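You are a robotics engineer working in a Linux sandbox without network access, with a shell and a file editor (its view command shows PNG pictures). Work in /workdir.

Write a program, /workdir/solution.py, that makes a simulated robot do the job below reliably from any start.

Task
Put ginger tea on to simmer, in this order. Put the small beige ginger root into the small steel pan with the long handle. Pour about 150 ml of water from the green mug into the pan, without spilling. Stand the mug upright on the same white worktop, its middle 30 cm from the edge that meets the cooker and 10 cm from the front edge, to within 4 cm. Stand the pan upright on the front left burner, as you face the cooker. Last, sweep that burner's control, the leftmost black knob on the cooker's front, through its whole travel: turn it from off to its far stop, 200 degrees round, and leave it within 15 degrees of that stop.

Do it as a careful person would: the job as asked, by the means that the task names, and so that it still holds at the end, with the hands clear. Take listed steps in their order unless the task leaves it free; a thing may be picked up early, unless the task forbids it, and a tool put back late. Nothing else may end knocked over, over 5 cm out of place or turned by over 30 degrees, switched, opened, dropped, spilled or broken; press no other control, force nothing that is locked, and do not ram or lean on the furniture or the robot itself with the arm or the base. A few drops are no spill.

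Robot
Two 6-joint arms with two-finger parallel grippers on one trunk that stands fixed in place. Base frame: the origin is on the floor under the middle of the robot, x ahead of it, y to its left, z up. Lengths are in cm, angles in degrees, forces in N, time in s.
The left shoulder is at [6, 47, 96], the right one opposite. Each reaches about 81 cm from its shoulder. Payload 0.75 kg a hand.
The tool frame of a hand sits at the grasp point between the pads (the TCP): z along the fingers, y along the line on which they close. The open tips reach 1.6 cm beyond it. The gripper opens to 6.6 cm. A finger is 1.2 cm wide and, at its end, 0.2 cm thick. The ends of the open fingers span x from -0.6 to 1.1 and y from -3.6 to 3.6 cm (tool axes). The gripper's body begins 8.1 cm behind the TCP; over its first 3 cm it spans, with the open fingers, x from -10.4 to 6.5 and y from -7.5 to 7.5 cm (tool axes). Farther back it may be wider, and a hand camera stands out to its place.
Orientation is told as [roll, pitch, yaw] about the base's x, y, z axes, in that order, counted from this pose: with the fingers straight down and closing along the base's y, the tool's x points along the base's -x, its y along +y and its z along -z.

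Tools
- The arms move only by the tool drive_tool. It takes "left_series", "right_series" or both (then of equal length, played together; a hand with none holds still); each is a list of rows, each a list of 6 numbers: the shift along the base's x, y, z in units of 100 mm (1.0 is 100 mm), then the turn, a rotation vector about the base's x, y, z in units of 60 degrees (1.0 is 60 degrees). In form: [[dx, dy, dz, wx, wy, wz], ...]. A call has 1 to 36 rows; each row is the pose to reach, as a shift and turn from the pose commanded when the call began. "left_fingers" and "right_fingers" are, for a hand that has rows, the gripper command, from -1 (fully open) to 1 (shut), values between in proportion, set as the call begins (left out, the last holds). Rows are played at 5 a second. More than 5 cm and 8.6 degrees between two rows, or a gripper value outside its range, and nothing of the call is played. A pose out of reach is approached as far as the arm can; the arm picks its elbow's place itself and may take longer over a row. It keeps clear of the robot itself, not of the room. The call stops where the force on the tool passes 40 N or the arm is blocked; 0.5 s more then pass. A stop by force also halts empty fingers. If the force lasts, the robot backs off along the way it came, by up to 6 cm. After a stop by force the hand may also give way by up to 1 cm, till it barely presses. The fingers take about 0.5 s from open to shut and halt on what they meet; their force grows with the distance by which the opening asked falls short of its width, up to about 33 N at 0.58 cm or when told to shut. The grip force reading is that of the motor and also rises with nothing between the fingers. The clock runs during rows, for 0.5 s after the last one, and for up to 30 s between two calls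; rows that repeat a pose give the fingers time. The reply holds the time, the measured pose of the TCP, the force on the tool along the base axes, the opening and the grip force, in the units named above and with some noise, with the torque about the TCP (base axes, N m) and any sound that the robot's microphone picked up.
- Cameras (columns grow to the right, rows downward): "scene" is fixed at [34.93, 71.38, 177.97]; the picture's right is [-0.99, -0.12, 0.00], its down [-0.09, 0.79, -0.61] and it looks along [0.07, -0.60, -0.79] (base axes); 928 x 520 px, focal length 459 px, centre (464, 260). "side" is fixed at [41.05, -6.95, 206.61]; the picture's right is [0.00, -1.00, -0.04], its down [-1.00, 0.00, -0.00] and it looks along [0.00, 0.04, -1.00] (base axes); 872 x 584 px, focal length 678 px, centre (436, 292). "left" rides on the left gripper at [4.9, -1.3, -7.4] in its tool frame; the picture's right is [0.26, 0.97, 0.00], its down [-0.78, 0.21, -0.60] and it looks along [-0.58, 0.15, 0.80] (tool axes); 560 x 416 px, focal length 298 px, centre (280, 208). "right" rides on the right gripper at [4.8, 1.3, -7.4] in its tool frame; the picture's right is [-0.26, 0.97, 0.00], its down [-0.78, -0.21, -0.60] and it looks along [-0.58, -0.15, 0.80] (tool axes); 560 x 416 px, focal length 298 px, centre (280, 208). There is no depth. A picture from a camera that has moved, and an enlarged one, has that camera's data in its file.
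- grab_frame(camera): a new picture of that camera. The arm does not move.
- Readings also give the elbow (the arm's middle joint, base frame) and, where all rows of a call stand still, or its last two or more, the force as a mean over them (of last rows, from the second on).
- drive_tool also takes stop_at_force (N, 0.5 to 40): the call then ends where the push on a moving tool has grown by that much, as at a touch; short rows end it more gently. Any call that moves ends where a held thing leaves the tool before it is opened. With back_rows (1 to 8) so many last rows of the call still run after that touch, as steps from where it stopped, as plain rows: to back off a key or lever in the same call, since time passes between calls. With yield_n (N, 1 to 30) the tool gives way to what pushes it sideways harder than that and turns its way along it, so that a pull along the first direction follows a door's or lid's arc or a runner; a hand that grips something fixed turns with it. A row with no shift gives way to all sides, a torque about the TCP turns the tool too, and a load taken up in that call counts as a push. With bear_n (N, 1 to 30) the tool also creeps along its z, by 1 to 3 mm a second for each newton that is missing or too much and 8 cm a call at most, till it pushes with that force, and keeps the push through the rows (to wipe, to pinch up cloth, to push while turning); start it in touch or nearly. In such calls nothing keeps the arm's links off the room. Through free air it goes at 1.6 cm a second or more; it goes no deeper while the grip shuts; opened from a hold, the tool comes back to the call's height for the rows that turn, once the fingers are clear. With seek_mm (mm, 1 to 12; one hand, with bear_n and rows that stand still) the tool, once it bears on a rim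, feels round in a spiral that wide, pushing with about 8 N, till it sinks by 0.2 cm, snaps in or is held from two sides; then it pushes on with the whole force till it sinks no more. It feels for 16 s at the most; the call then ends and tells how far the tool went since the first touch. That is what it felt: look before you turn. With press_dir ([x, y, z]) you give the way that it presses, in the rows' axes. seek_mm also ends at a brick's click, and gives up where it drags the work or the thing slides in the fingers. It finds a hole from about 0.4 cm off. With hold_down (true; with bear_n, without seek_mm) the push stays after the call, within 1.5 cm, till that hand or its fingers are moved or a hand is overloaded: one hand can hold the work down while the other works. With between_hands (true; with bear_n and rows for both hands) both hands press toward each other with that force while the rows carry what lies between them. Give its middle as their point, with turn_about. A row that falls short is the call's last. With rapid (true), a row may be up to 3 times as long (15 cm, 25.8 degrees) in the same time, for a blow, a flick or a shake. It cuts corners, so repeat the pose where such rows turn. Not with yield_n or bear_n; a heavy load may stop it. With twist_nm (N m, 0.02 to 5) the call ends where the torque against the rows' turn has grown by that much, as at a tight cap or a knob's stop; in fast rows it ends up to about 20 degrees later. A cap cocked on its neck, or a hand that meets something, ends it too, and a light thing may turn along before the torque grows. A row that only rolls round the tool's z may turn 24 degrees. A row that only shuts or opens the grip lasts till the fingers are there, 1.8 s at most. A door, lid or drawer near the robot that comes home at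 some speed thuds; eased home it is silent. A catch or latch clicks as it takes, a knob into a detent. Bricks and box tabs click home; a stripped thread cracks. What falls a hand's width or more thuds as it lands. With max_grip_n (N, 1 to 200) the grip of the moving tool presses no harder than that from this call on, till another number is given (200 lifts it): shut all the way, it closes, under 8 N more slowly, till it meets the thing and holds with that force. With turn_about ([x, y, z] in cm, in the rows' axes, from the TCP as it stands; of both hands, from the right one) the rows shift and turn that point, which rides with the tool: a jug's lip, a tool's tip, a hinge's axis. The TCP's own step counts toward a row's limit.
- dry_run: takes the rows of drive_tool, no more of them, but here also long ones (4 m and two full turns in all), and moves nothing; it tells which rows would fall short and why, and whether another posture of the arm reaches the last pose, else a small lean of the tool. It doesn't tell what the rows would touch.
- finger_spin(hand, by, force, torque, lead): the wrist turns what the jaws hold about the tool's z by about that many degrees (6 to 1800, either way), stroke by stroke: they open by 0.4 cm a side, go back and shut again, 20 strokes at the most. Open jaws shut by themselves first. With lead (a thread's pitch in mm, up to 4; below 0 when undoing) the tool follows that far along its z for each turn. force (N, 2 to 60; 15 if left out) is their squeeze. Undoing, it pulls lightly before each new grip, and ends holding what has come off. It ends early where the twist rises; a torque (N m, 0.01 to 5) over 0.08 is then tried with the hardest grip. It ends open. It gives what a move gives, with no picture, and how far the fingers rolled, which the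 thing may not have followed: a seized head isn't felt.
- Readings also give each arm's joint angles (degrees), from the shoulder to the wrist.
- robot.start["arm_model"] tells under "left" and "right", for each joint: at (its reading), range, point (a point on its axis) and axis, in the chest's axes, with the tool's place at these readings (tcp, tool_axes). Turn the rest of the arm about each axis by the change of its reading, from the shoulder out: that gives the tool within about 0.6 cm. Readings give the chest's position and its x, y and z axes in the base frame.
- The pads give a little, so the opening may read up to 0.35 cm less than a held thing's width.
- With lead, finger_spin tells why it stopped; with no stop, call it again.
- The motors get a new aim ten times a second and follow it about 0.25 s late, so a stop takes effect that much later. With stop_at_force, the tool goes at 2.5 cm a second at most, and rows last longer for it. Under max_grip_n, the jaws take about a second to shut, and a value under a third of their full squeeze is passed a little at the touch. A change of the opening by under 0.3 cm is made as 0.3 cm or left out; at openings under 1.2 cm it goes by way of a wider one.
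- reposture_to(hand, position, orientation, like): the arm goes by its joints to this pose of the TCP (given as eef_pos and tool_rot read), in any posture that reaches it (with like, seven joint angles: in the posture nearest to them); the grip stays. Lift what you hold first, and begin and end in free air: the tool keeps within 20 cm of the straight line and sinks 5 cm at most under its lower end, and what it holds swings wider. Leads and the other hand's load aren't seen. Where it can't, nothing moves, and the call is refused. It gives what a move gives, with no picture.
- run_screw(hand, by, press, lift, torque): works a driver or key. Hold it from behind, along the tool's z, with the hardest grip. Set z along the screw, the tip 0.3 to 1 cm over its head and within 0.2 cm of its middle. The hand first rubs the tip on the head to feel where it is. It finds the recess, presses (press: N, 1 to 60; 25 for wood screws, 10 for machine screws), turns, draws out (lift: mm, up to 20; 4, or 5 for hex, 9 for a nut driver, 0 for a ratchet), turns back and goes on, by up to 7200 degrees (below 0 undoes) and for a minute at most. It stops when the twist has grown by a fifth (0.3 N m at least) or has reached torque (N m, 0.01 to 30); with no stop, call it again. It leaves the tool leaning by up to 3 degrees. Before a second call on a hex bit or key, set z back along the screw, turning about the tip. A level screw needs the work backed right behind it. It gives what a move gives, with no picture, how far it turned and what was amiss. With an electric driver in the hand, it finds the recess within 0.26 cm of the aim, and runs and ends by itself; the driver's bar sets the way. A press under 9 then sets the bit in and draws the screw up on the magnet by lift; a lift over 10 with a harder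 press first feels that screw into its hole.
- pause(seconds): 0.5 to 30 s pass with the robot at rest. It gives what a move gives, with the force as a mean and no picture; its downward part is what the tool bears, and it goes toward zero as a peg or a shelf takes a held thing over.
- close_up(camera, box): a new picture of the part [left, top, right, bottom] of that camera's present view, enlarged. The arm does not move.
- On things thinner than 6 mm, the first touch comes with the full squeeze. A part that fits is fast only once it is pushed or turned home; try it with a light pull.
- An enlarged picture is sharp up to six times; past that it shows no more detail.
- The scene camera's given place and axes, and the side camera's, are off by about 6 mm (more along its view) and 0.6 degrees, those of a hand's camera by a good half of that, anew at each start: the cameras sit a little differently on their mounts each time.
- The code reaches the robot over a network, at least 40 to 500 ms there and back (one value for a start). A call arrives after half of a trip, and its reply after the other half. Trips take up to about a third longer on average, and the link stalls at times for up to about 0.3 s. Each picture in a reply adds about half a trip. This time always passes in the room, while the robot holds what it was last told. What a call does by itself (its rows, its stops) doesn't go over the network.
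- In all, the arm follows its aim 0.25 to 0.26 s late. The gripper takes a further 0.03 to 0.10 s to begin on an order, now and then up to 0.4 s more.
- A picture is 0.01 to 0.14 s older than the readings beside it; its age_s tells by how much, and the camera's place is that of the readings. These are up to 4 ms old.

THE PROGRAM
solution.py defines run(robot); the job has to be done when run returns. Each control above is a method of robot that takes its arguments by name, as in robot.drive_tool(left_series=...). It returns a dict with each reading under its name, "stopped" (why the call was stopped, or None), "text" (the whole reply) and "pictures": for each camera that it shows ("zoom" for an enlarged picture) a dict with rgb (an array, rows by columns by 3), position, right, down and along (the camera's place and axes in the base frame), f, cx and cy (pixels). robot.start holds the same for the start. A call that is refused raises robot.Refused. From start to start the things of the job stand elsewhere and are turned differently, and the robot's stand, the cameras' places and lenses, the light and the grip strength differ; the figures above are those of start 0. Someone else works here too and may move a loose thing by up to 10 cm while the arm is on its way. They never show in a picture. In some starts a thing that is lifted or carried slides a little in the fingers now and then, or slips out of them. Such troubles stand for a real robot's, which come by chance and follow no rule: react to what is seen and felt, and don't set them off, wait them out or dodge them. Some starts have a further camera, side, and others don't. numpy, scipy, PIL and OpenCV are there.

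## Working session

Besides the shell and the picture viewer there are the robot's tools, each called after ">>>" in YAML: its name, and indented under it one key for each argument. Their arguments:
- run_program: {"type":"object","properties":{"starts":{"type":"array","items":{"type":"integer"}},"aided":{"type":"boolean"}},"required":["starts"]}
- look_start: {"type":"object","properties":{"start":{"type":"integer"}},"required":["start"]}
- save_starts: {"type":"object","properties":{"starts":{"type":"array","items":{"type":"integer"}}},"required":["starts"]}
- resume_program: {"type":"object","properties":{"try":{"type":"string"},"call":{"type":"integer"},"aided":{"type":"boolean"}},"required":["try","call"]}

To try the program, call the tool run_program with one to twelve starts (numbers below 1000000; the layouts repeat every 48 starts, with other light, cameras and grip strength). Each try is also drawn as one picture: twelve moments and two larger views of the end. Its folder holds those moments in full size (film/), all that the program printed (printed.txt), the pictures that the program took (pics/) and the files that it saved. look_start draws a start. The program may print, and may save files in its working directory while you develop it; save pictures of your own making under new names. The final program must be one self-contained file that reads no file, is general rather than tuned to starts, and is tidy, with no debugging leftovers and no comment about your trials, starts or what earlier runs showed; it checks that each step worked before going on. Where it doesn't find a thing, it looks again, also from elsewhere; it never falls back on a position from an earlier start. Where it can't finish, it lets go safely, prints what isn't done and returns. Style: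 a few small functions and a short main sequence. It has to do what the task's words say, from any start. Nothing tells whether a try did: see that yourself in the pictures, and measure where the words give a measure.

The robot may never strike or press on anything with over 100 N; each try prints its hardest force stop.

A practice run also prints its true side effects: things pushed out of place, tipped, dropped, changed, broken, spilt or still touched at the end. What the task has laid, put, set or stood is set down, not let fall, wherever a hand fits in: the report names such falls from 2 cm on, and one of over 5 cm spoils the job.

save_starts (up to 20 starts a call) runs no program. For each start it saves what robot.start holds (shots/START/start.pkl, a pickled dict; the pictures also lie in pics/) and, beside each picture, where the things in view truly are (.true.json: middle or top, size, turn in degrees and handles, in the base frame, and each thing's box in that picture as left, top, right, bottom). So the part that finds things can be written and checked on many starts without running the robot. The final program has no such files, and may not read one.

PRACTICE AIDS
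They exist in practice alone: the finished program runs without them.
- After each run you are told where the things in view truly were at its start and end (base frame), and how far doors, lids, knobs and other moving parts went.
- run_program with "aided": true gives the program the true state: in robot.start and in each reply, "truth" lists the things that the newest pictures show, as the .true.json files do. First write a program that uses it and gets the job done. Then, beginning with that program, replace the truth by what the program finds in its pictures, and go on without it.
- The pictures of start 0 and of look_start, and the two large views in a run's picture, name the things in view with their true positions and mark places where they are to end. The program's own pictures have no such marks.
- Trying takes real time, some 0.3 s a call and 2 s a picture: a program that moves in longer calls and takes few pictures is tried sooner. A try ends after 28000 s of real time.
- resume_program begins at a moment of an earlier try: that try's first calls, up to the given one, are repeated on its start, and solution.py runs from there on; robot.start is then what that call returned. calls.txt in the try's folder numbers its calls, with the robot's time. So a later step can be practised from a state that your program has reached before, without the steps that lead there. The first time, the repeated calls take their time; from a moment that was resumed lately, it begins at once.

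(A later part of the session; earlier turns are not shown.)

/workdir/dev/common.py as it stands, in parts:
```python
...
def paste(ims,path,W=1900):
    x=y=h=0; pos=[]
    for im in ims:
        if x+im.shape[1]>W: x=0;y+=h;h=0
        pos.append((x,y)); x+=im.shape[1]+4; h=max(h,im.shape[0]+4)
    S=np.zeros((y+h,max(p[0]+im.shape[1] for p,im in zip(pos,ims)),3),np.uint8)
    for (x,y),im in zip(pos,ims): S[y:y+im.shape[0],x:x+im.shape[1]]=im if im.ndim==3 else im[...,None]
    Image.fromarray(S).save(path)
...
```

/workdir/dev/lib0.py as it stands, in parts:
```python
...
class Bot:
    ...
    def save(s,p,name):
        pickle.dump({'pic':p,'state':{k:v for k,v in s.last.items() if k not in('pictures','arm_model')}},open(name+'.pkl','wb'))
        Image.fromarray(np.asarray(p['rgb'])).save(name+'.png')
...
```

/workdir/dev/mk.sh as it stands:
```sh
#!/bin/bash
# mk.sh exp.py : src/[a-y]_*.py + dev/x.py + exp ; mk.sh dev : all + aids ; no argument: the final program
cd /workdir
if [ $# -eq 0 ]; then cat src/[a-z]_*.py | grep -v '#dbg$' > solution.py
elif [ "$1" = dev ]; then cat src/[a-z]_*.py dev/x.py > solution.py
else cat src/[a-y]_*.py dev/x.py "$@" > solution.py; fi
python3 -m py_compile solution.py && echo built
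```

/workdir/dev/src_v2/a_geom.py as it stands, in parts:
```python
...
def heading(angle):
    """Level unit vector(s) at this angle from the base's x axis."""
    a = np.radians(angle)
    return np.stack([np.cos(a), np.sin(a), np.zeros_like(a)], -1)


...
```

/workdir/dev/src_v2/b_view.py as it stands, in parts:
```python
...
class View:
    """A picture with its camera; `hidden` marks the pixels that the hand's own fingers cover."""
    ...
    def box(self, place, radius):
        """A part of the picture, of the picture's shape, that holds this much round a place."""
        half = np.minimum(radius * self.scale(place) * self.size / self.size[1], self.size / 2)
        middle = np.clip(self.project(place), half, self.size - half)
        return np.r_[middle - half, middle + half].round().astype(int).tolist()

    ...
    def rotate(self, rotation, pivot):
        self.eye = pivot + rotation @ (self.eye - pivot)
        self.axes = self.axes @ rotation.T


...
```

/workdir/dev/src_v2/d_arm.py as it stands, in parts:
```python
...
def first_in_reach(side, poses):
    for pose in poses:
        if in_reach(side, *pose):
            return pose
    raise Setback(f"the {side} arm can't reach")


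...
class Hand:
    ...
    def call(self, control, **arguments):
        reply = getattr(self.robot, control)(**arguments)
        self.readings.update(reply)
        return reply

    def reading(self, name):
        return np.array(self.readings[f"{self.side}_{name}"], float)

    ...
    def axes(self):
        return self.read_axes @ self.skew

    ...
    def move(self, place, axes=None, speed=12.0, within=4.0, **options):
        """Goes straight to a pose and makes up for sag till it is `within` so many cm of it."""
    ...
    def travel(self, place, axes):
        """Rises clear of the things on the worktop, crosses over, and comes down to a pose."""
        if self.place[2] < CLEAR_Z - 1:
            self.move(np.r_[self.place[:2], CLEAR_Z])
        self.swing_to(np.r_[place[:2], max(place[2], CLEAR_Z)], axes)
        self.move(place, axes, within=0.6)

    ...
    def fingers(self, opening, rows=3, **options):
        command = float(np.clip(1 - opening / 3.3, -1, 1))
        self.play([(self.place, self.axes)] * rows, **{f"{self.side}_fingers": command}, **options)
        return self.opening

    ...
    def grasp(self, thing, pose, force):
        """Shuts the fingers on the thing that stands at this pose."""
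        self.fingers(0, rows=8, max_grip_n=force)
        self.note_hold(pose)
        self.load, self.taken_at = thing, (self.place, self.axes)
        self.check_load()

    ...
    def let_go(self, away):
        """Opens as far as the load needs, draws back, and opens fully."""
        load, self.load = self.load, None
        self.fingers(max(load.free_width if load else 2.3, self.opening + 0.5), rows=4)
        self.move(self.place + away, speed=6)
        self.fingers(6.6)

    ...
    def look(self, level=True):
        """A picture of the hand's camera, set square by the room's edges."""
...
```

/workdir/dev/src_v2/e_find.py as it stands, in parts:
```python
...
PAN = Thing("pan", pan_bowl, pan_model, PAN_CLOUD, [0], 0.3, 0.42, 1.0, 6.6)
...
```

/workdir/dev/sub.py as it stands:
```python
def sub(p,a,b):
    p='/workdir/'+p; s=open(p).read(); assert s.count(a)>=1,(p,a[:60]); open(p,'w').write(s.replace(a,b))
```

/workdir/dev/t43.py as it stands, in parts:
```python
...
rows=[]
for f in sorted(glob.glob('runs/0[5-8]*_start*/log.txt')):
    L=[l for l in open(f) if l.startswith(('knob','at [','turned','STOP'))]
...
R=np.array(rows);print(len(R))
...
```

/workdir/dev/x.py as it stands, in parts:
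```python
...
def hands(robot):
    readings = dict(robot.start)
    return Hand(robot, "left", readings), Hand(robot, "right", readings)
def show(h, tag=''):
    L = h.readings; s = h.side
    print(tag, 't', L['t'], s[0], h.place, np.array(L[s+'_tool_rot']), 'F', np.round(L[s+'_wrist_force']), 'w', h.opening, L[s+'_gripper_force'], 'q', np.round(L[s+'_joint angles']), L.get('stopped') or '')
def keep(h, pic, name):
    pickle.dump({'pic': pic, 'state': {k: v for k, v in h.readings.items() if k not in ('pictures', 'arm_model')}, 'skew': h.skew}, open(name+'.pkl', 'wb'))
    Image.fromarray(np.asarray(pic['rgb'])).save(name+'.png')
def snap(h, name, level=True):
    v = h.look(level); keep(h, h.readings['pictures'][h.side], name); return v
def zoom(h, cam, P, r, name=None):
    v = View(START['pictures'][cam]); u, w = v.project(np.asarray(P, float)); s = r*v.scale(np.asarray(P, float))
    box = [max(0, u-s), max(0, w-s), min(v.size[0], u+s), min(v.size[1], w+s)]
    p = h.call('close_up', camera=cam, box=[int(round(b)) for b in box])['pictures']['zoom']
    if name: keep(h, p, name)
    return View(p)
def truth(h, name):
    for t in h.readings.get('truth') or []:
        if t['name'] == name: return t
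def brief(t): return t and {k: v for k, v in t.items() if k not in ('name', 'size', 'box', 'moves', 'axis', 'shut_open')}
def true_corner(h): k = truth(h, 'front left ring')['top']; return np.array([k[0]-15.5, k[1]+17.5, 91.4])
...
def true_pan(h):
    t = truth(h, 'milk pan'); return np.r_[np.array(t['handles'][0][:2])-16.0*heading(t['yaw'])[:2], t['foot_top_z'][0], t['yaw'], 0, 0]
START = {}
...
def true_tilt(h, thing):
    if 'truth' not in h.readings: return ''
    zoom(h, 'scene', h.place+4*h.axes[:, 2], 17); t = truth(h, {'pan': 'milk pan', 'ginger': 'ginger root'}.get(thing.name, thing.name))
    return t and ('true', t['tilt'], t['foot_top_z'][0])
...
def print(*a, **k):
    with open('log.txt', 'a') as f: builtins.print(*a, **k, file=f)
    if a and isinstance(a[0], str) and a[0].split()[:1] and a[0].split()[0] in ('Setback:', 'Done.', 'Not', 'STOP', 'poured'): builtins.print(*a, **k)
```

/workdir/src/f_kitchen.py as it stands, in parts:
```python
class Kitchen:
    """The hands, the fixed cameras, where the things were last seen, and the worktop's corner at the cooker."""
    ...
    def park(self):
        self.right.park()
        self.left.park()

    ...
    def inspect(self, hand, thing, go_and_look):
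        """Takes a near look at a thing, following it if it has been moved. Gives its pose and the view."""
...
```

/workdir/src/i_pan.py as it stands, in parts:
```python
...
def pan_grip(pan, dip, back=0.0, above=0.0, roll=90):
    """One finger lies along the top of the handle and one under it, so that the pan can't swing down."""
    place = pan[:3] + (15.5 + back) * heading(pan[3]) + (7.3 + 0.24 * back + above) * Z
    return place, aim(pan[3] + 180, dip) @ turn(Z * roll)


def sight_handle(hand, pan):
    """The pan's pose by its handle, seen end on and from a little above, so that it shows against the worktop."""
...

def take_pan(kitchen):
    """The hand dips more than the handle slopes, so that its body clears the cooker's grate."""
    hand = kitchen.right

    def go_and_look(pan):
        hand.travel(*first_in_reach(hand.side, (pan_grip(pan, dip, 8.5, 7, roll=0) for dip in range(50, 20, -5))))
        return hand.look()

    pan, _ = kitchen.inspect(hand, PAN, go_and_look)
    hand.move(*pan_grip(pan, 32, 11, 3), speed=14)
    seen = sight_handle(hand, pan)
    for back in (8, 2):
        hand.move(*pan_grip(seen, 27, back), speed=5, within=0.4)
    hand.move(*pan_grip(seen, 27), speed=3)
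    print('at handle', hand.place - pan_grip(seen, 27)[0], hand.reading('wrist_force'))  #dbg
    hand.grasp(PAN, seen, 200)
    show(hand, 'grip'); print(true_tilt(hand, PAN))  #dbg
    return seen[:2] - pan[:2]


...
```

View /workdir/dev/a.png

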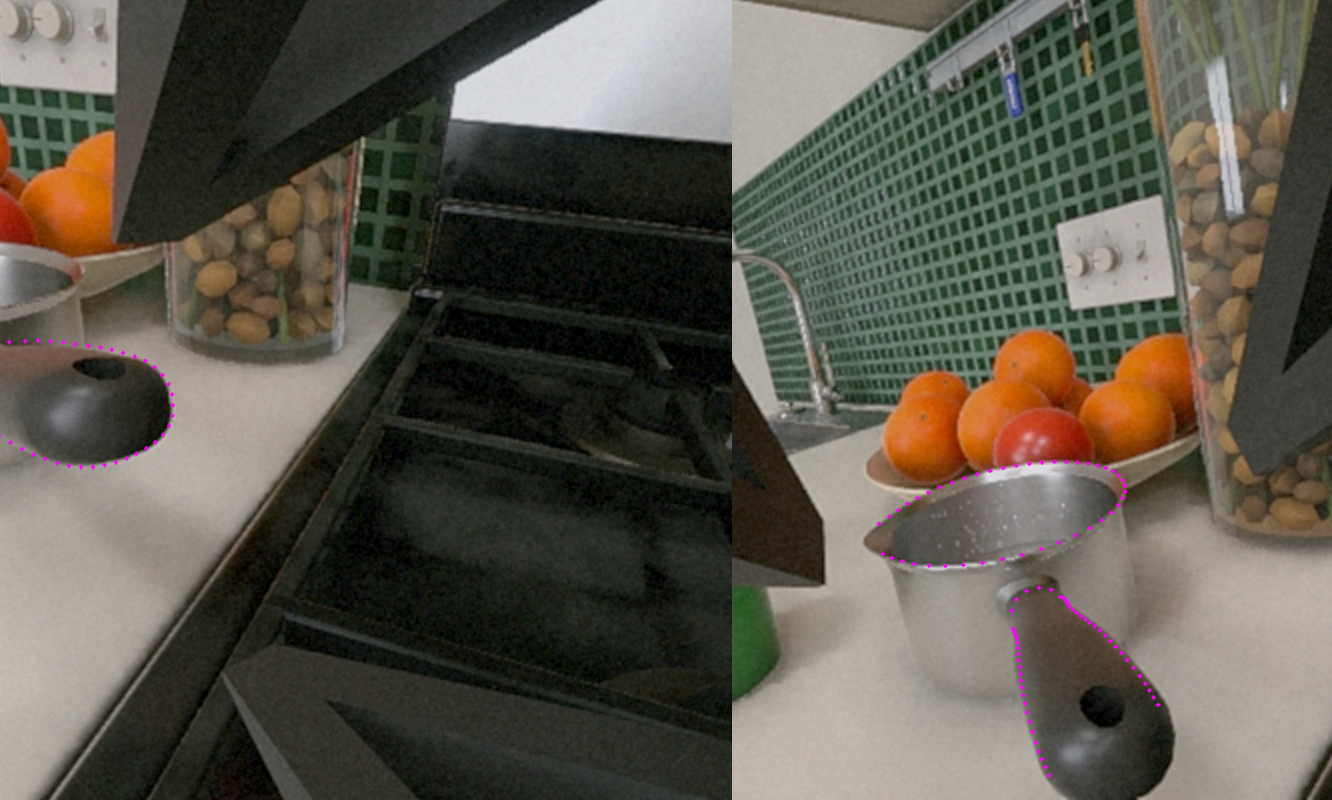

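```bash
cd /workdir; cat > dev/e39.py <<'EOF'

def run(robot):
    l, r = hands(robot)
    show(r, 'resumed')
    for cam in ('scene', 'side'):
        try:
            whole = View(r.call("grab_frame", camera=cam)["pictures"][cam])
            p = r.call("close_up", camera=cam, box=whole.box(r.place, 9))["pictures"]["zoom"]
            keep(r, p, 'z' + cam)
        except Exception as e: builtins.print(e)
    builtins.print(brief(truth(r, 'milk pan')), r.place, r.opening)
    snap(r, 'hand', False)
EOF
dev/mk.sh dev/e39.py; grep -n -B1 -A8 "^PAN_GRIP " src/c_models.py
```

```text
built
5-                    (6.75, 0, 4.1), (6.0, 0, 3.0), (5.2, 0, 2.3), (4.3, 0, 1.95)], 17)
6:PAN_GRIP = resample([(9.4, 0, 5.5, 1.2), (11, 0, 5.95, 1.15), (13, 0, 6.5, 1.33), (15, 0, 7.1, 1.48),
7-                     (17, 0, 7.65, 1.52), (19, 0, 8.2, 1.5), (20.3, 0, 8.55, 1.4)], 22)
8-PAN_GRIP_SKIN = np.vstack([[x, 0, z] + heading(np.arange(0, 360, 15)) @ [wide * Y, wide * (0.7 * Z - 0.2 * X), 0 * X]
9-                           for x, _, z, wide in [*PAN_GRIP[::3], (21.2, 0, 8.8, 0.95), (21.7, 0, 8.95, 0.3)]])
10-
11-
12-def before_cylinder(points, eye, radius, height):
13-    """Which points have an upright cylinder on their line of sight, before or behind them."""
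14-    ray = points - eye
```

>>> resume_program:
  try: "085_start9641"
  call: 137
  aided: true

```text
start 9641: the program ran to its end; ended at 234 s after 5 calls; force stops 0; side effects: milk pan is still touched; picture: runs/086_start9641/film.png
truly, at the start (base frame, cm): ginger root middle [38.7, 9.1, 92.4], turned 117.0 degrees; milk pan middle [56.9, 16.9, 96.3], turned -125.0 degrees; mug middle [43.4, 27.9, 96.1], turned 150.0 degrees; left worktop top [49.0, 38.0, 91.4], turned -90.0 degrees; front left ring top [51.5, -11.5, 94.6], turned -90.0 degrees; front left knob middle [31.8, -7.9, 85.3], turned to 0.0 degrees (shut 0.0, open 200.0); back right knob middle [31.8, -45.0, 85.3], turned to 0.0 degrees (shut 0.0, open 200.0); front right knob middle [31.8, -56.1, 85.3], turned to 0.0 degrees (shut 0.0, open 200.0); burner cap middle [51.5, -52.5, 92.7], turned -90.0 degrees; right hob grate middle [63.2, -49.6, 92.7], turned -90.0 degrees; back left knob middle [31.8, -19.0, 85.3], turned to 0.0 degrees (shut 0.0, open 200.0); pink gerbera middle [76.2, 13.6, 115.6], turned -90.0 degrees
truly, at the end (base frame, cm): ginger root middle [59.8, 24.0, 93.2], turned 155.0 degrees; milk pan middle [56.3, 17.5, 96.9], turned -123.0 degrees; mug middle [45.4, 36.0, 96.1], turned 160.0 degrees; left worktop top [49.0, 38.0, 91.4], turned -90.0 degrees; front left ring top [51.5, -11.5, 94.6], turned -90.0 degrees; front left knob middle [31.8, -7.9, 85.3], turned to 0.0 degrees (shut 0.0, open 200.0); burner cap middle [51.5, -11.5, 92.7], turned -90.0 degrees; apple middle [70.5, 30.2, 97.5], turned -104.0 degrees; left hob grate middle [63.2, -14.4, 92.7], turned -90.0 degrees; tall glass vase middle [79.5, 14.8, 110.6], turned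 -90.0 degrees; orange middle [77.4, 27.7, 97.7], turned -91.0 degrees; burner cap middle [76.5, -11.5, 92.7], turned -90.0 degrees; orange middle [73.3, 37.4, 98.3], turned -51.0 degrees; back left knob middle [31.8, -19.0, 85.3], turned to 0.0 degrees (shut 0.0, open 200.0); utensil drawer middle [57.4, 38.4, 77.4], slid to 0.0 (shut 0.0, open 40.0); pink gerbera middle [76.2, 13.6, 115.6], turned -90.0 degrees
truly, parts that move: front left knob turns from 0 (shut) to 200 (open) degrees: 0 at the start, 0 to 0 on the way, 0 at the end; back right knob turns from 0 (shut) to 200 (open) degrees: 0 at the start, 0 to 0 on the way, 0 at the end; front right knob turns from 0 (shut) to 200 (open) degrees: 0 at the start, 0 to 0 on the way, 0 at the end; back left knob turns from 0 (shut) to 200 (open) degrees: 0 at the start, 0 to 0 on the way, 0 at the end; utensil drawer slides from 0 (shut) to 400 (open) mm: 0 at the start, 0 to 0 on the way, 0 at the end
{'centre': [56.3, 17.5, 96.9], 'yaw': -123.0, 'tilt': 2, 'foot_top_z': [91.3, 102.4], 'handles': [[51.9, 10.3, 99.9]]} [49.89  9.9  99.77] 1.96
```

```bash
cd /workdir; cat runs/086_start9641/log.txt; ls runs/086_start9641/*.png; python3 - <<'EOF'
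from PIL import Image
import glob
ims=[Image.open(f) for f in ('runs/086_start9641/zscene.png','runs/086_start9641/hand.png')]
ims[1]=ims[1].rotate(90,expand=True)
ims=[i.resize((int(i.width*600/i.height),600)) for i in ims]
o=Image.new('RGB',(sum(i.width for i in ims),600));x=0
for i in ims:o.paste(i.point(lambda v:255*(v/255)**.7),(x,0));x+=i.width
o.save('dev/a.png')
EOF
```

```text
resumed t 232.0 r [49.89  9.9  99.77] [ 61.7  -0.1 -29.8] F [-6. -6.  2.] w 1.96 29.8 q [50. 43.  0. 56. 25. 22. 61.] 
runs/086_start9641/film.png
runs/086_start9641/hand.png
runs/086_start9641/zscene.png
runs/086_start9641/zside.png
```

View /workdir/dev/a.png

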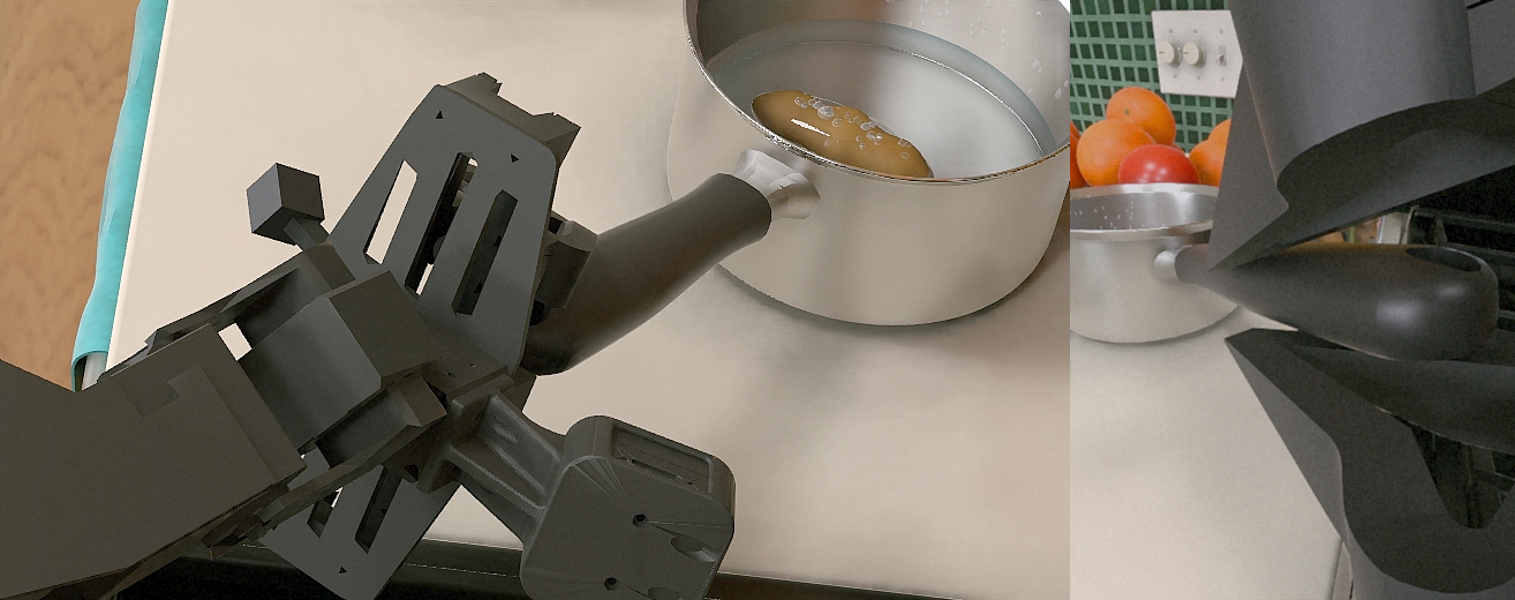

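```bash
cd /workdir; cat > dev/e40.py <<'EOF'

def run(robot):
    START.update(robot.start)
    kitchen = Kitchen(robot)
    kitchen.park()
    hand = kitchen.right
    kitchen.corner = true_corner(hand); kitchen.poses["pan"] = true_pan(hand)
    def go_and_look(pan):
        hand.travel(*first_in_reach(hand.side, (pan_grip(pan, dip, 8.5, 7, roll=0) for dip in range(50, 20, -5))))
        return hand.look()
    pan, _ = kitchen.inspect(hand, PAN, go_and_look)
    hand.move(*pan_grip(pan, 32, 11, 3), speed=14)
    seen = sight_handle(hand, pan)
    right = heading(seen[3] + 90)
    out = []
    for back in (8, 5, 2):
        hand.move(*pan_grip(seen, 27, back), speed=5, within=0.4)
        hand.look()
    hand.move(*pan_grip(seen, 27), speed=3)
    hand.look()
    for off in (0, 0.5, 1.0, 1.5, 0.5, 0, -0.5, -1.0):
        p, a = pan_grip(seen, 27)
        hand.move(p + off * right, a, speed=3, within=0.15)
        at = (hand.place - p) @ right
        hand.fingers(0, rows=8, max_grip_n=10)
        zoom(hand, 'scene', hand.place + 4 * hand.axes[:, 2], 17)
        t = truth(hand, 'milk pan')
        if not out: h0 = np.array(t['handles'][0]); hand.look()
        out.append(f"{at:.1f}:{hand.opening:.2f}({(np.array(t['handles'][0]) - h0) @ right:.1f})")
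        hand.fingers(5, rows=3)
    builtins.print('sight-first lat', round((seen[:3] - pan[:3]) @ right, 2), 'along', round((seen[:3] - pan[:3]) @ heading(seen[3]), 2), *out)
    hand.let_go(-10 * hand.axes[:, 2])
EOF
dev/mk.sh dev/e40.py
```

```text
built
```

>>> run_program:
  starts: [9641,9644,9624,9642,9608]
  aided: true

```text
start 9641: the program ran to its end; ended at 105 s after 66 calls; force stops 0; side effects: none; picture: runs/087_start9641/film.png
truly, at the start (base frame, cm): ginger root middle [38.7, 9.1, 92.4], turned 117.0 degrees; milk pan middle [56.9, 16.9, 96.3], turned -125.0 degrees; mug middle [43.4, 27.9, 96.1], turned 150.0 degrees; left worktop top [49.0, 38.0, 91.4], turned -90.0 degrees; front left ring top [51.5, -11.5, 94.6], turned -90.0 degrees; front left knob middle [31.8, -7.9, 85.3], turned to 0.0 degrees (shut 0.0, open 200.0); back right knob middle [31.8, -45.0, 85.3], turned to 0.0 degrees (shut 0.0, open 200.0); front right knob middle [31.8, -56.1, 85.3], turned to 0.0 degrees (shut 0.0, open 200.0); burner cap middle [51.5, -52.5, 92.7], turned -90.0 degrees; right hob grate middle [63.2, -49.6, 92.7], turned -90.0 degrees; back left knob middle [31.8, -19.0, 85.3], turned to 0.0 degrees (shut 0.0, open 200.0); pink gerbera middle [76.2, 13.6, 115.6], turned -90.0 degrees
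truly, at the end (base frame, cm): ginger root middle [38.7, 9.1, 92.4], turned 117.0 degrees; milk pan middle [56.7, 16.9, 96.3], turned -126.0 degrees; mug middle [43.4, 27.9, 96.1], turned 150.0 degrees; left worktop top [49.0, 38.0, 91.4], turned -90.0 degrees; front left ring top [51.5, -11.5, 94.6], turned -90.0 degrees; front left knob middle [31.8, -7.9, 85.3], turned to 0.0 degrees (shut 0.0, open 200.0); burner cap middle [51.5, -11.5, 92.7], turned -90.0 degrees; left hob grate middle [63.2, -14.4, 92.7], turned -90.0 degrees; back left knob middle [31.8, -19.0, 85.3], turned to 0.0 degrees (shut 0.0, open 200.0); tall glass vase middle [79.5, 14.8, 110.6], turned -90.0 degrees; burner cap middle [76.5, -11.5, 92.7], turned -90.0 degrees; apple middle [70.5, 30.2, 97.5], turned -104.0 degrees; pink gerbera middle [76.2, 13.6, 115.6], turned -90.0 degrees; orange middle [77.4, 27.8, 97.7], turned -92.0 degrees; pink gerbera middle [76.4, 18.8, 115.3], turned -90.0 degrees; cream gerbera middle [78.7, 10.1, 115.6], turned -90.0 degrees
truly, parts that move: front left knob turns from 0 (shut) to 200 (open) degrees: 0 at the start, 0 to 0 on the way, 0 at the end; back right knob turns from 0 (shut) to 200 (open) degrees: 0 at the start, 0 to 0 on the way, 0 at the end; front right knob turns from 0 (shut) to 200 (open) degrees: 0 at the start, 0 to 0 on the way, 0 at the end; back left knob turns from 0 (shut) to 200 (open) degrees: 0 at the start, 0 to 0 on the way, 0 at the end; utensil drawer slides from 0 (shut) to 400 (open) mm: 0 at the start, 0 to 0 on the way, 0 at the end
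sight-first lat -1.32 along 0.36 0.0:2.31(0.0) 0.4:2.33(-0.1) 0.9:2.38(-0.1) 1.5:2.40(0.0) 0.4:2.38(0.0) -0.1:2.27(-0.1) -0.6:2.05(-0.2) -1.0:1.54(-0.2)

start 9644: the program ran to its end; ended at 117 s after 76 calls; force stops 0; side effects: none; picture: runs/087_start9644/film.png
truly, at the start (base frame, cm): ginger root middle [39.4, 4.0, 92.4], turned 102.0 degrees; milk pan middle [56.9, 11.9, 96.3], turned -125.0 degrees; mug middle [43.4, 22.9, 96.1], turned 150.0 degrees; left worktop top [49.0, 33.0, 91.4], turned -90.0 degrees; front left ring top [51.5, -16.5, 94.6], turned -90.0 degrees; front left knob middle [31.8, -12.9, 85.3], turned to 0.0 degrees (shut 0.0, open 200.0); back right knob middle [31.8, -50.0, 85.3], turned to 0.0 degrees (shut 0.0, open 200.0); burner cap middle [51.5, -57.5, 92.7], turned -90.0 degrees; front right knob middle [31.8, -61.1, 85.3], turned to 0.0 degrees (shut 0.0, open 200.0); back left knob middle [31.8, -24.0, 85.3], turned to 0.0 degrees (shut 0.0, open 200.0); right hob grate middle [63.2, -54.6, 92.7], turned -90.0 degrees; burner cap middle [51.5, -16.5, 92.7], turned -90.0 degrees; pink gerbera middle [76.2, 8.6, 115.6], turned -90.0 degrees
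truly, at the end (base frame, cm): ginger root middle [39.4, 4.0, 92.4], turned 102.0 degrees; milk pan middle [57.5, 11.2, 96.3], turned -121.0 degrees; mug middle [43.4, 22.9, 96.1], turned 150.0 degrees; left worktop top [49.0, 33.0, 91.4], turned -90.0 degrees; front left ring top [51.5, -16.5, 94.6], turned -90.0 degrees; front left knob middle [31.8, -12.9, 85.3], turned to 0.0 degrees (shut 0.0, open 200.0); burner cap middle [51.5, -16.5, 92.7], turned -90.0 degrees; left hob grate middle [63.2, -19.4, 92.7], turned -90.0 degrees; back left knob middle [31.8, -24.0, 85.3], turned to 0.0 degrees (shut 0.0, open 200.0); burner cap middle [76.5, -16.5, 92.7], turned -90.0 degrees; tall glass vase middle [79.5, 9.8, 110.6], turned -90.0 degrees; apple middle [70.5, 25.2, 97.5], turned -104.0 degrees; pink gerbera middle [76.2, 8.6, 115.6], turned -90.0 degrees; orange middle [77.4, 22.7, 97.7], turned -91.0 degrees; orange middle [73.3, 32.4, 98.3], turned -51.0 degrees; cream gerbera middle [78.7, 5.1, 115.6], turned -90.0 degrees
truly, parts that move: front left knob turns from 0 (shut) to 200 (open) degrees: 0 at the start, 0 to 0 on the way, 0 at the end; back right knob turns from 0 (shut) to 200 (open) degrees: 0 at the start, 0 to 0 on the way, 0 at the end; front right knob turns from 0 (shut) to 200 (open) degrees: 0 at the start, 0 to 0 on the way, 0 at the end; back left knob turns from 0 (shut) to 200 (open) degrees: 0 at the start, 0 to 0 on the way, 0 at the end; utensil drawer slides from 0 (shut) to 400 (open) mm: 0 at the start, 0 to 0 on the way, 0 at the end
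sight-first lat -0.83 along 0.92 0.1:2.73(0.0) 0.5:2.56(0.1) 0.9:2.42(0.2) 1.6:2.54(0.2) 0.5:2.50(0.3) -0.1:2.42(0.1) -0.5:2.14(0.1) -1.0:0.78(1.4)

start 9624: the program ran to its end; ended at 92 s after 67 calls; force stops 0; side effects: none; picture: runs/087_start9624/film.png
truly, at the start (base frame, cm): ginger root middle [33.2, -3.3, 92.4], turned -86.0 degrees; milk pan middle [51.9, 1.9, 96.3], turned -125.0 degrees; mug middle [38.4, 12.9, 96.1], turned 150.0 degrees; left worktop top [44.0, 23.0, 91.4], turned -90.0 degrees; front left ring top [46.5, -26.5, 94.6], turned -90.0 degrees; front left knob middle [26.8, -22.9, 85.3], turned to 0.0 degrees (shut 0.0, open 200.0); back left knob middle [26.8, -34.0, 85.3], turned to 0.0 degrees (shut 0.0, open 200.0); back right knob middle [26.8, -60.0, 85.3], turned to 0.0 degrees (shut 0.0, open 200.0); burner cap middle [46.5, -26.5, 92.7], turned -90.0 degrees; burner cap middle [46.5, -67.5, 92.7], turned -90.0 degrees; left hob grate middle [58.2, -29.4, 92.7], turned -90.0 degrees; right hob grate middle [58.2, -64.6, 92.7], turned -90.0 degrees; front right knob middle [26.8, -71.1, 85.3], turned to 0.0 degrees (shut 0.0, open 200.0); orange middle [64.9, 29.8, 98.0], turned -54.0 degrees; orange middle [70.2, 35.9, 99.2], turned -110.0 degrees
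truly, at the end (base frame, cm): ginger root middle [33.2, -3.3, 92.4], turned -86.0 degrees; milk pan middle [51.9, 1.8, 96.3], turned -125.0 degrees; mug middle [38.4, 12.9, 96.1], turned 150.0 degrees; left worktop top [44.0, 23.0, 91.4], turned -90.0 degrees; front left ring top [46.5, -26.5, 94.6], turned -90.0 degrees; front left knob middle [26.8, -22.9, 85.3], turned to 0.0 degrees (shut 0.0, open 200.0); burner cap middle [46.5, -26.5, 92.7], turned -90.0 degrees; left hob grate middle [58.2, -29.4, 92.7], turned -90.0 degrees; back left knob middle [26.8, -34.0, 85.3], turned to 0.0 degrees (shut 0.0, open 200.0); burner cap middle [71.5, -26.5, 92.7], turned -90.0 degrees; tall glass vase middle [74.5, -0.2, 110.6], turned -90.0 degrees; apple middle [65.5, 15.2, 97.5], turned -104.0 degrees; pink gerbera middle [71.2, -1.4, 115.6], turned -90.0 degrees; orange middle [72.4, 12.7, 97.7], turned -91.0 degrees; orange middle [64.9, 29.8, 98.0], turned -54.0 degrees; orange middle [68.3, 22.4, 98.3], turned -51.0 degrees
truly, parts that move: front left knob turns from 0 (shut) to 200 (open) degrees: 0 at the start, 0 to 0 on the way, 0 at the end; back left knob turns from 0 (shut) to 200 (open) degrees: 0 at the start, 0 to 0 on the way, 0 at the end; back right knob turns from 0 (shut) to 200 (open) degrees: 0 at the start, 0 to 0 on the way, 0 at the end; front right knob turns from 0 (shut) to 200 (open) degrees: 0 at the start, 0 to 0 on the way, 0 at the end; utensil drawer slides from 0 (shut) to 400 (open) mm: 0 at the start, 0 to 0 on the way, 0 at the end
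sight-first lat -1.12 along 1.01 -0.0:2.62(0.0) 0.5:2.55(0.0) 1.0:2.59(0.1) 1.4:2.62(0.1) 0.5:2.45(0.1) -0.0:2.48(0.0) -0.6:2.45(0.0) -1.1:2.24(-0.1)

start 9642: the program ran to its end; ended at 96 s after 66 calls; force stops 0; side effects: none; picture: runs/087_start9642/film.png
truly, at the start (base frame, cm): ginger root middle [39.1, 13.9, 92.4], turned -96.0 degrees; milk pan middle [56.9, 16.9, 96.3], turned -125.0 degrees; mug middle [43.4, 27.9, 96.1], turned 150.0 degrees; left worktop top [49.0, 38.0, 91.4], turned -90.0 degrees; front left ring top [51.5, -11.5, 94.6], turned -90.0 degrees; front left knob middle [31.8, -7.9, 85.3], turned to 0.0 degrees (shut 0.0, open 200.0); back right knob middle [31.8, -45.0, 85.3], turned to 0.0 degrees (shut 0.0, open 200.0); front right knob middle [31.8, -56.1, 85.3], turned to 0.0 degrees (shut 0.0, open 200.0); burner cap middle [51.5, -52.5, 92.7], turned -90.0 degrees; right hob grate middle [63.2, -49.6, 92.7], turned -90.0 degrees; back left knob middle [31.8, -19.0, 85.3], turned to 0.0 degrees (shut 0.0, open 200.0)
truly, at the end (base frame, cm): ginger root middle [39.1, 13.9, 92.4], turned -96.0 degrees; milk pan middle [56.7, 16.6, 96.3], turned -126.0 degrees; mug middle [43.4, 27.9, 96.1], turned 150.0 degrees; left worktop top [49.0, 38.0, 91.4], turned -90.0 degrees; front left ring top [51.5, -11.5, 94.6], turned -90.0 degrees; front left knob middle [31.8, -7.9, 85.3], turned to 0.0 degrees (shut 0.0, open 200.0); burner cap middle [51.5, -11.5, 92.7], turned -90.0 degrees; left hob grate middle [63.2, -14.4, 92.7], turned -90.0 degrees; back left knob middle [31.8, -19.0, 85.3], turned to 0.0 degrees (shut 0.0, open 200.0); burner cap middle [76.5, -11.5, 92.7], turned -90.0 degrees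; tall glass vase middle [79.5, 14.8, 110.6], turned -90.0 degrees; apple middle [70.5, 30.2, 97.5], turned -104.0 degrees; orange middle [77.4, 27.7, 97.7], turned -91.0 degrees; pink gerbera middle [76.2, 13.6, 115.6], turned -90.0 degrees; orange middle [73.3, 37.4, 98.3], turned -51.0 degrees; cream gerbera middle [78.7, 10.1, 115.6], turned -90.0 degrees
truly, parts that move: front left knob turns from 0 (shut) to 200 (open) degrees: 0 at the start, 0 to 0 on the way, 0 at the end; back right knob turns from 0 (shut) to 200 (open) degrees: 0 at the start, 0 to 0 on the way, 0 at the end; front right knob turns from 0 (shut) to 200 (open) degrees: 0 at the start, 0 to 0 on the way, 0 at the end; back left knob turns from 0 (shut) to 200 (open) degrees: 0 at the start, 0 to 0 on the way, 0 at the end; utensil drawer slides from 0 (shut) to 400 (open) mm: 0 at the start, 0 to 0 on the way, 0 at the end
sight-first lat 0.66 along 1.73 -0.1:2.48(0.0) 0.6:2.73(-0.0) 0.9:2.65(-0.0) 1.6:2.46(-0.0) 0.6:2.57(-0.1) -0.0:2.54(-0.1) -0.5:2.48(-0.1) -1.0:2.43(-0.2)

start 9608: the program ran to its end; ended at 126 s after 71 calls; force stops 0; side effects: none; picture: runs/087_start9608/film.png
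truly, at the start (base frame, cm): ginger root middle [43.6, -3.0, 92.4], turned 64.0 degrees; milk pan middle [61.9, 1.9, 96.3], turned -125.0 degrees; mug middle [48.4, 12.9, 96.1], turned 150.0 degrees; left worktop top [54.0, 23.0, 91.4], turned -90.0 degrees; front left ring top [56.5, -26.5, 94.6], turned -90.0 degrees; front left knob middle [36.8, -22.9, 85.3], turned to 0.0 degrees (shut 0.0, open 200.0); back right knob middle [36.8, -60.0, 85.3], turned to 0.0 degrees (shut 0.0, open 200.0); back left knob middle [36.8, -34.0, 85.3], turned to 0.0 degrees (shut 0.0, open 200.0); front right knob middle [36.8, -71.1, 85.3], turned to 0.0 degrees (shut 0.0, open 200.0); burner cap middle [56.5, -67.5, 92.7], turned -90.0 degrees; burner cap middle [56.5, -26.5, 92.7], turned -90.0 degrees
truly, at the end (base frame, cm): ginger root middle [43.6, -3.0, 92.4], turned 64.0 degrees; milk pan middle [61.8, 1.6, 96.3], turned -125.0 degrees; mug middle [48.4, 12.9, 96.1], turned 150.0 degrees; left worktop top [54.0, 23.0, 91.4], turned -90.0 degrees; front left ring top [56.5, -26.5, 94.6], turned -90.0 degrees; front left knob middle [36.8, -22.9, 85.3], turned to 0.0 degrees (shut 0.0, open 200.0); burner cap middle [56.5, -26.5, 92.7], turned -90.0 degrees; left hob grate middle [68.2, -29.4, 92.7], turned -90.0 degrees; back left knob middle [36.8, -34.0, 85.3], turned to 0.0 degrees (shut 0.0, open 200.0); burner cap middle [81.5, -26.5, 92.7], turned -90.0 degrees; tall glass vase middle [84.5, -0.2, 110.6], turned -90.0 degrees; apple middle [75.5, 15.2, 97.5], turned -104.0 degrees; pink gerbera middle [81.2, -1.4, 115.6], turned -90.0 degrees; orange middle [82.4, 12.7, 97.7], turned -91.0 degrees; orange middle [78.3, 22.4, 98.3], turned -51.0 degrees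; cream gerbera middle [83.7, -4.9, 115.6], turned -90.0 degrees
truly, parts that move: front left knob turns from 0 (shut) to 200 (open) degrees: 0 at the start, 0 to 0 on the way, 0 at the end; back right knob turns from 0 (shut) to 200 (open) degrees: 0 at the start, 0 to 0 on the way, 0 at the end; back left knob turns from 0 (shut) to 200 (open) degrees: 0 at the start, 0 to 0 on the way, 0 at the end; front right knob turns from 0 (shut) to 200 (open) degrees: 0 at the start, 0 to 0 on the way, 0 at the end; utensil drawer slides from 0 (shut) to 400 (open) mm: 0 at the start, 0 to 0 on the way, 0 at the end
sight-first lat 0.03 along 1.37 -0.1:2.54(0.0) 0.6:2.50(0.1) 0.9:2.57(0.1) 1.6:2.53(0.1) 0.4:2.50(0.1) -0.2:2.34(0.1) -0.5:2.50(0.1) -1.0:2.23(0.1)
```

```bash
cd /workdir/dev; cat > ed.py <<'EOF'
from sub import sub
sub('src/i_pan.py','''def take_pan(kitchen):
    """The hand dips more than the handle slopes, so that its body clears the cooker's grate."""
''','''def grip_handle(hand, seen):
    """The hand dips more than the handle slopes, so that its body clears the cooker's grate.

    Fingers that shut too far are on the handle's flank and try beside it. Gives the pan's pose as gripped.
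    """
    poses = [seen + np.r_[aside * heading(seen[3] + 90), 0, 0, 0] for aside in (0.7, 1.5, -0.1, 0.7)]
    for back in (8, 2):
        hand.move(*pan_grip(poses[0], 27, back), speed=5, within=0.4)
    for pan in poses:
        hand.move(*pan_grip(pan, 27), speed=3)
        print('at handle', hand.place - pan_grip(pan, 27)[0], hand.reading('wrist_force'))  #dbg
        hand.grasp(PAN, pan, 200)
        show(hand, 'grip'); print(true_tilt(hand, PAN))  #dbg
        if hand.opening > 2.1 or pan is poses[-1]:
            return pan
        hand.fingers(6.6)


def take_pan(kitchen):
    """Gives how far the arm's readings in this posture are off those with which it looks from above."""
''')
sub('src/i_pan.py','''    seen = sight_handle(hand, pan)
    for back in (8, 2):
        hand.move(*pan_grip(seen, 27, back), speed=5, within=0.4)
    hand.move(*pan_grip(seen, 27), speed=3)
    print('at handle', hand.place - pan_grip(seen, 27)[0], hand.reading('wrist_force'))  #dbg
    hand.grasp(PAN, seen, 200)
    show(hand, 'grip'); print(true_tilt(hand, PAN))  #dbg
    return seen[:2] - pan[:2]
''','''    return grip_handle(hand, sight_handle(hand, pan))[:2] - pan[:2]
''')
EOF
python3 ed.py; cd ..; dev/mk.sh dev; for s in 9646 9630 9608; do echo == $s; grep -E "^(knob|turned|STOP|at \[)" runs/085_start$s/log.txt | awk '/^knob/{for(i=1;i<=NF;i++) if($i=="angle") printf "=> %s\n", $(i+1)} /^at/{sub(/\] .*/,"]"); printf "%s ", $0} /^turned/{printf "sw%s w%s ", $2,$3} /^STOP/{printf "SLIP "}'; done
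```

```text
built
== 9646
=> 0.2
=> 0.1
at [-2.11  0.42  0.84] SLIP sw42 w3.85 => 9.1
at [-1.92  0.01  0.32] sw42 w5.73 => 48.5
at [-1.94 -0.16  0.19] SLIP sw42 w3.64 => 65.4
at [-2.18  0.28  0.44] sw42 w3.76 => 96.1
at [-1.98 -0.1   0.26] SLIP sw42 w3.87 => 132.1
at [-1.72  0.    0.29] sw42 w5.71 => 174.9
at [-2.1   0.31  0.86] sw37 w3.85 => 198.5
at [-2.02 -0.23  0.13] SLIP sw14 w3.76 => 195.7
== 9630
=> 0.0
=> 0.0
at [-1.87  0.01  0.23] SLIP sw42 w3.89 => 43.6
at [-1.79  0.41  1.03] sw42 w5.97 => 86.3
at [-2.04 -0.04  0.29] SLIP sw42 w3.94 => 105.9
at [-2.2  -0.44  0.24] sw42 w3.77 => 161.9
at [-1.67  0.39  1.1 ] sw42 w5.97 => 199.2
at [-1.73 -0.02  0.31] sw14 w5.7 => 200.3
== 9608
=> -1.4
=> -0.1
at [-1.73  0.3   1.05] sw42 w5.98 => 43.2
at [-1.7   0.03  0.23] sw42 w5.82 => 85.8
at [-1.75 -0.1   0.27] sw42 w5.56 => 128.2
at [-1.82  0.33  0.59] sw42 w5.9 => 169.8
at [-1.95 -0.16  0.18] SLIP sw42 w3.22 => 195.6
at [-1.69  0.19  0.6 ] sw16 w5.9 => 199.9
at [-2.04 -0.24  0.08] SLIP sw14 w3.92 => 198.6
```

```bash
cd /workdir; sed -i "s#runs/0\[5-8\]\*_start#runs/08[35]*_start#" dev/t43.py; cat >> dev/t43.py <<'EOF'
for lo,hi in((-1,.2),(.2,.4),(.4,.6),(.6,.8),(.8,1),(1,2)):
    s=R[(R[:,2]>=lo)&(R[:,2]<hi)]
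    if len(s):print('z',lo,hi,len(s),'slip',s[:,5].mean().round(2),'dial',(s[:,3]>5.4).mean().round(2))
for lo,hi in((-1,-.3),(-.3,-.1),(-.1,.1),(.1,.3),(.3,1)):
    s=R[(R[:,1]>=lo)&(R[:,1]<hi)]
    if len(s):print('y',lo,hi,len(s),'slip',s[:,5].mean().round(2),'dial',(s[:,3]>5.4).mean().round(2))
EOF
python3 dev/t43.py
```

```text
100
w 0 3 1 stop 1.0 adv [0.16 0.16 0.16 0.16] x -2.04
w 3 4.3 25 stop 0.4 adv [0.29 0.6  0.93 1.06] x -2.1
w 4.3 5.6 2 stop 0.0 adv [0.85 0.88 0.92 1.  ] x -2.22
w 5.6 7 39 stop 0.0 adv [0.93 0.97 0.99 1.06] x -1.89
end w 3 4.3 13 stop 0.31 final [195.6 196.  198.6 199.5]
end w 4.3 5.6 3 stop 0.0 final [193.2 194.4 199.1 200. ]
end w 5.6 7 14 stop 0.0 final [196.3 196.6 198.6 200.3]
z -1 0.2 16 slip 0.44 dial 0.12
z 0.2 0.4 31 slip 0.19 dial 0.42
z 0.4 0.6 14 slip 0.0 dial 0.79
z 0.6 0.8 15 slip 0.07 dial 0.8
z 0.8 1 15 slip 0.13 dial 0.67
z 1 2 9 slip 0.11 dial 0.78
y -1 -0.3 9 slip 0.11 dial 0.0
y -0.3 -0.1 21 slip 0.33 dial 0.33
y -0.1 0.1 26 slip 0.19 dial 0.62
y 0.1 0.3 15 slip 0.07 dial 0.73
y 0.3 1 29 slip 0.1 dial 0.72
```

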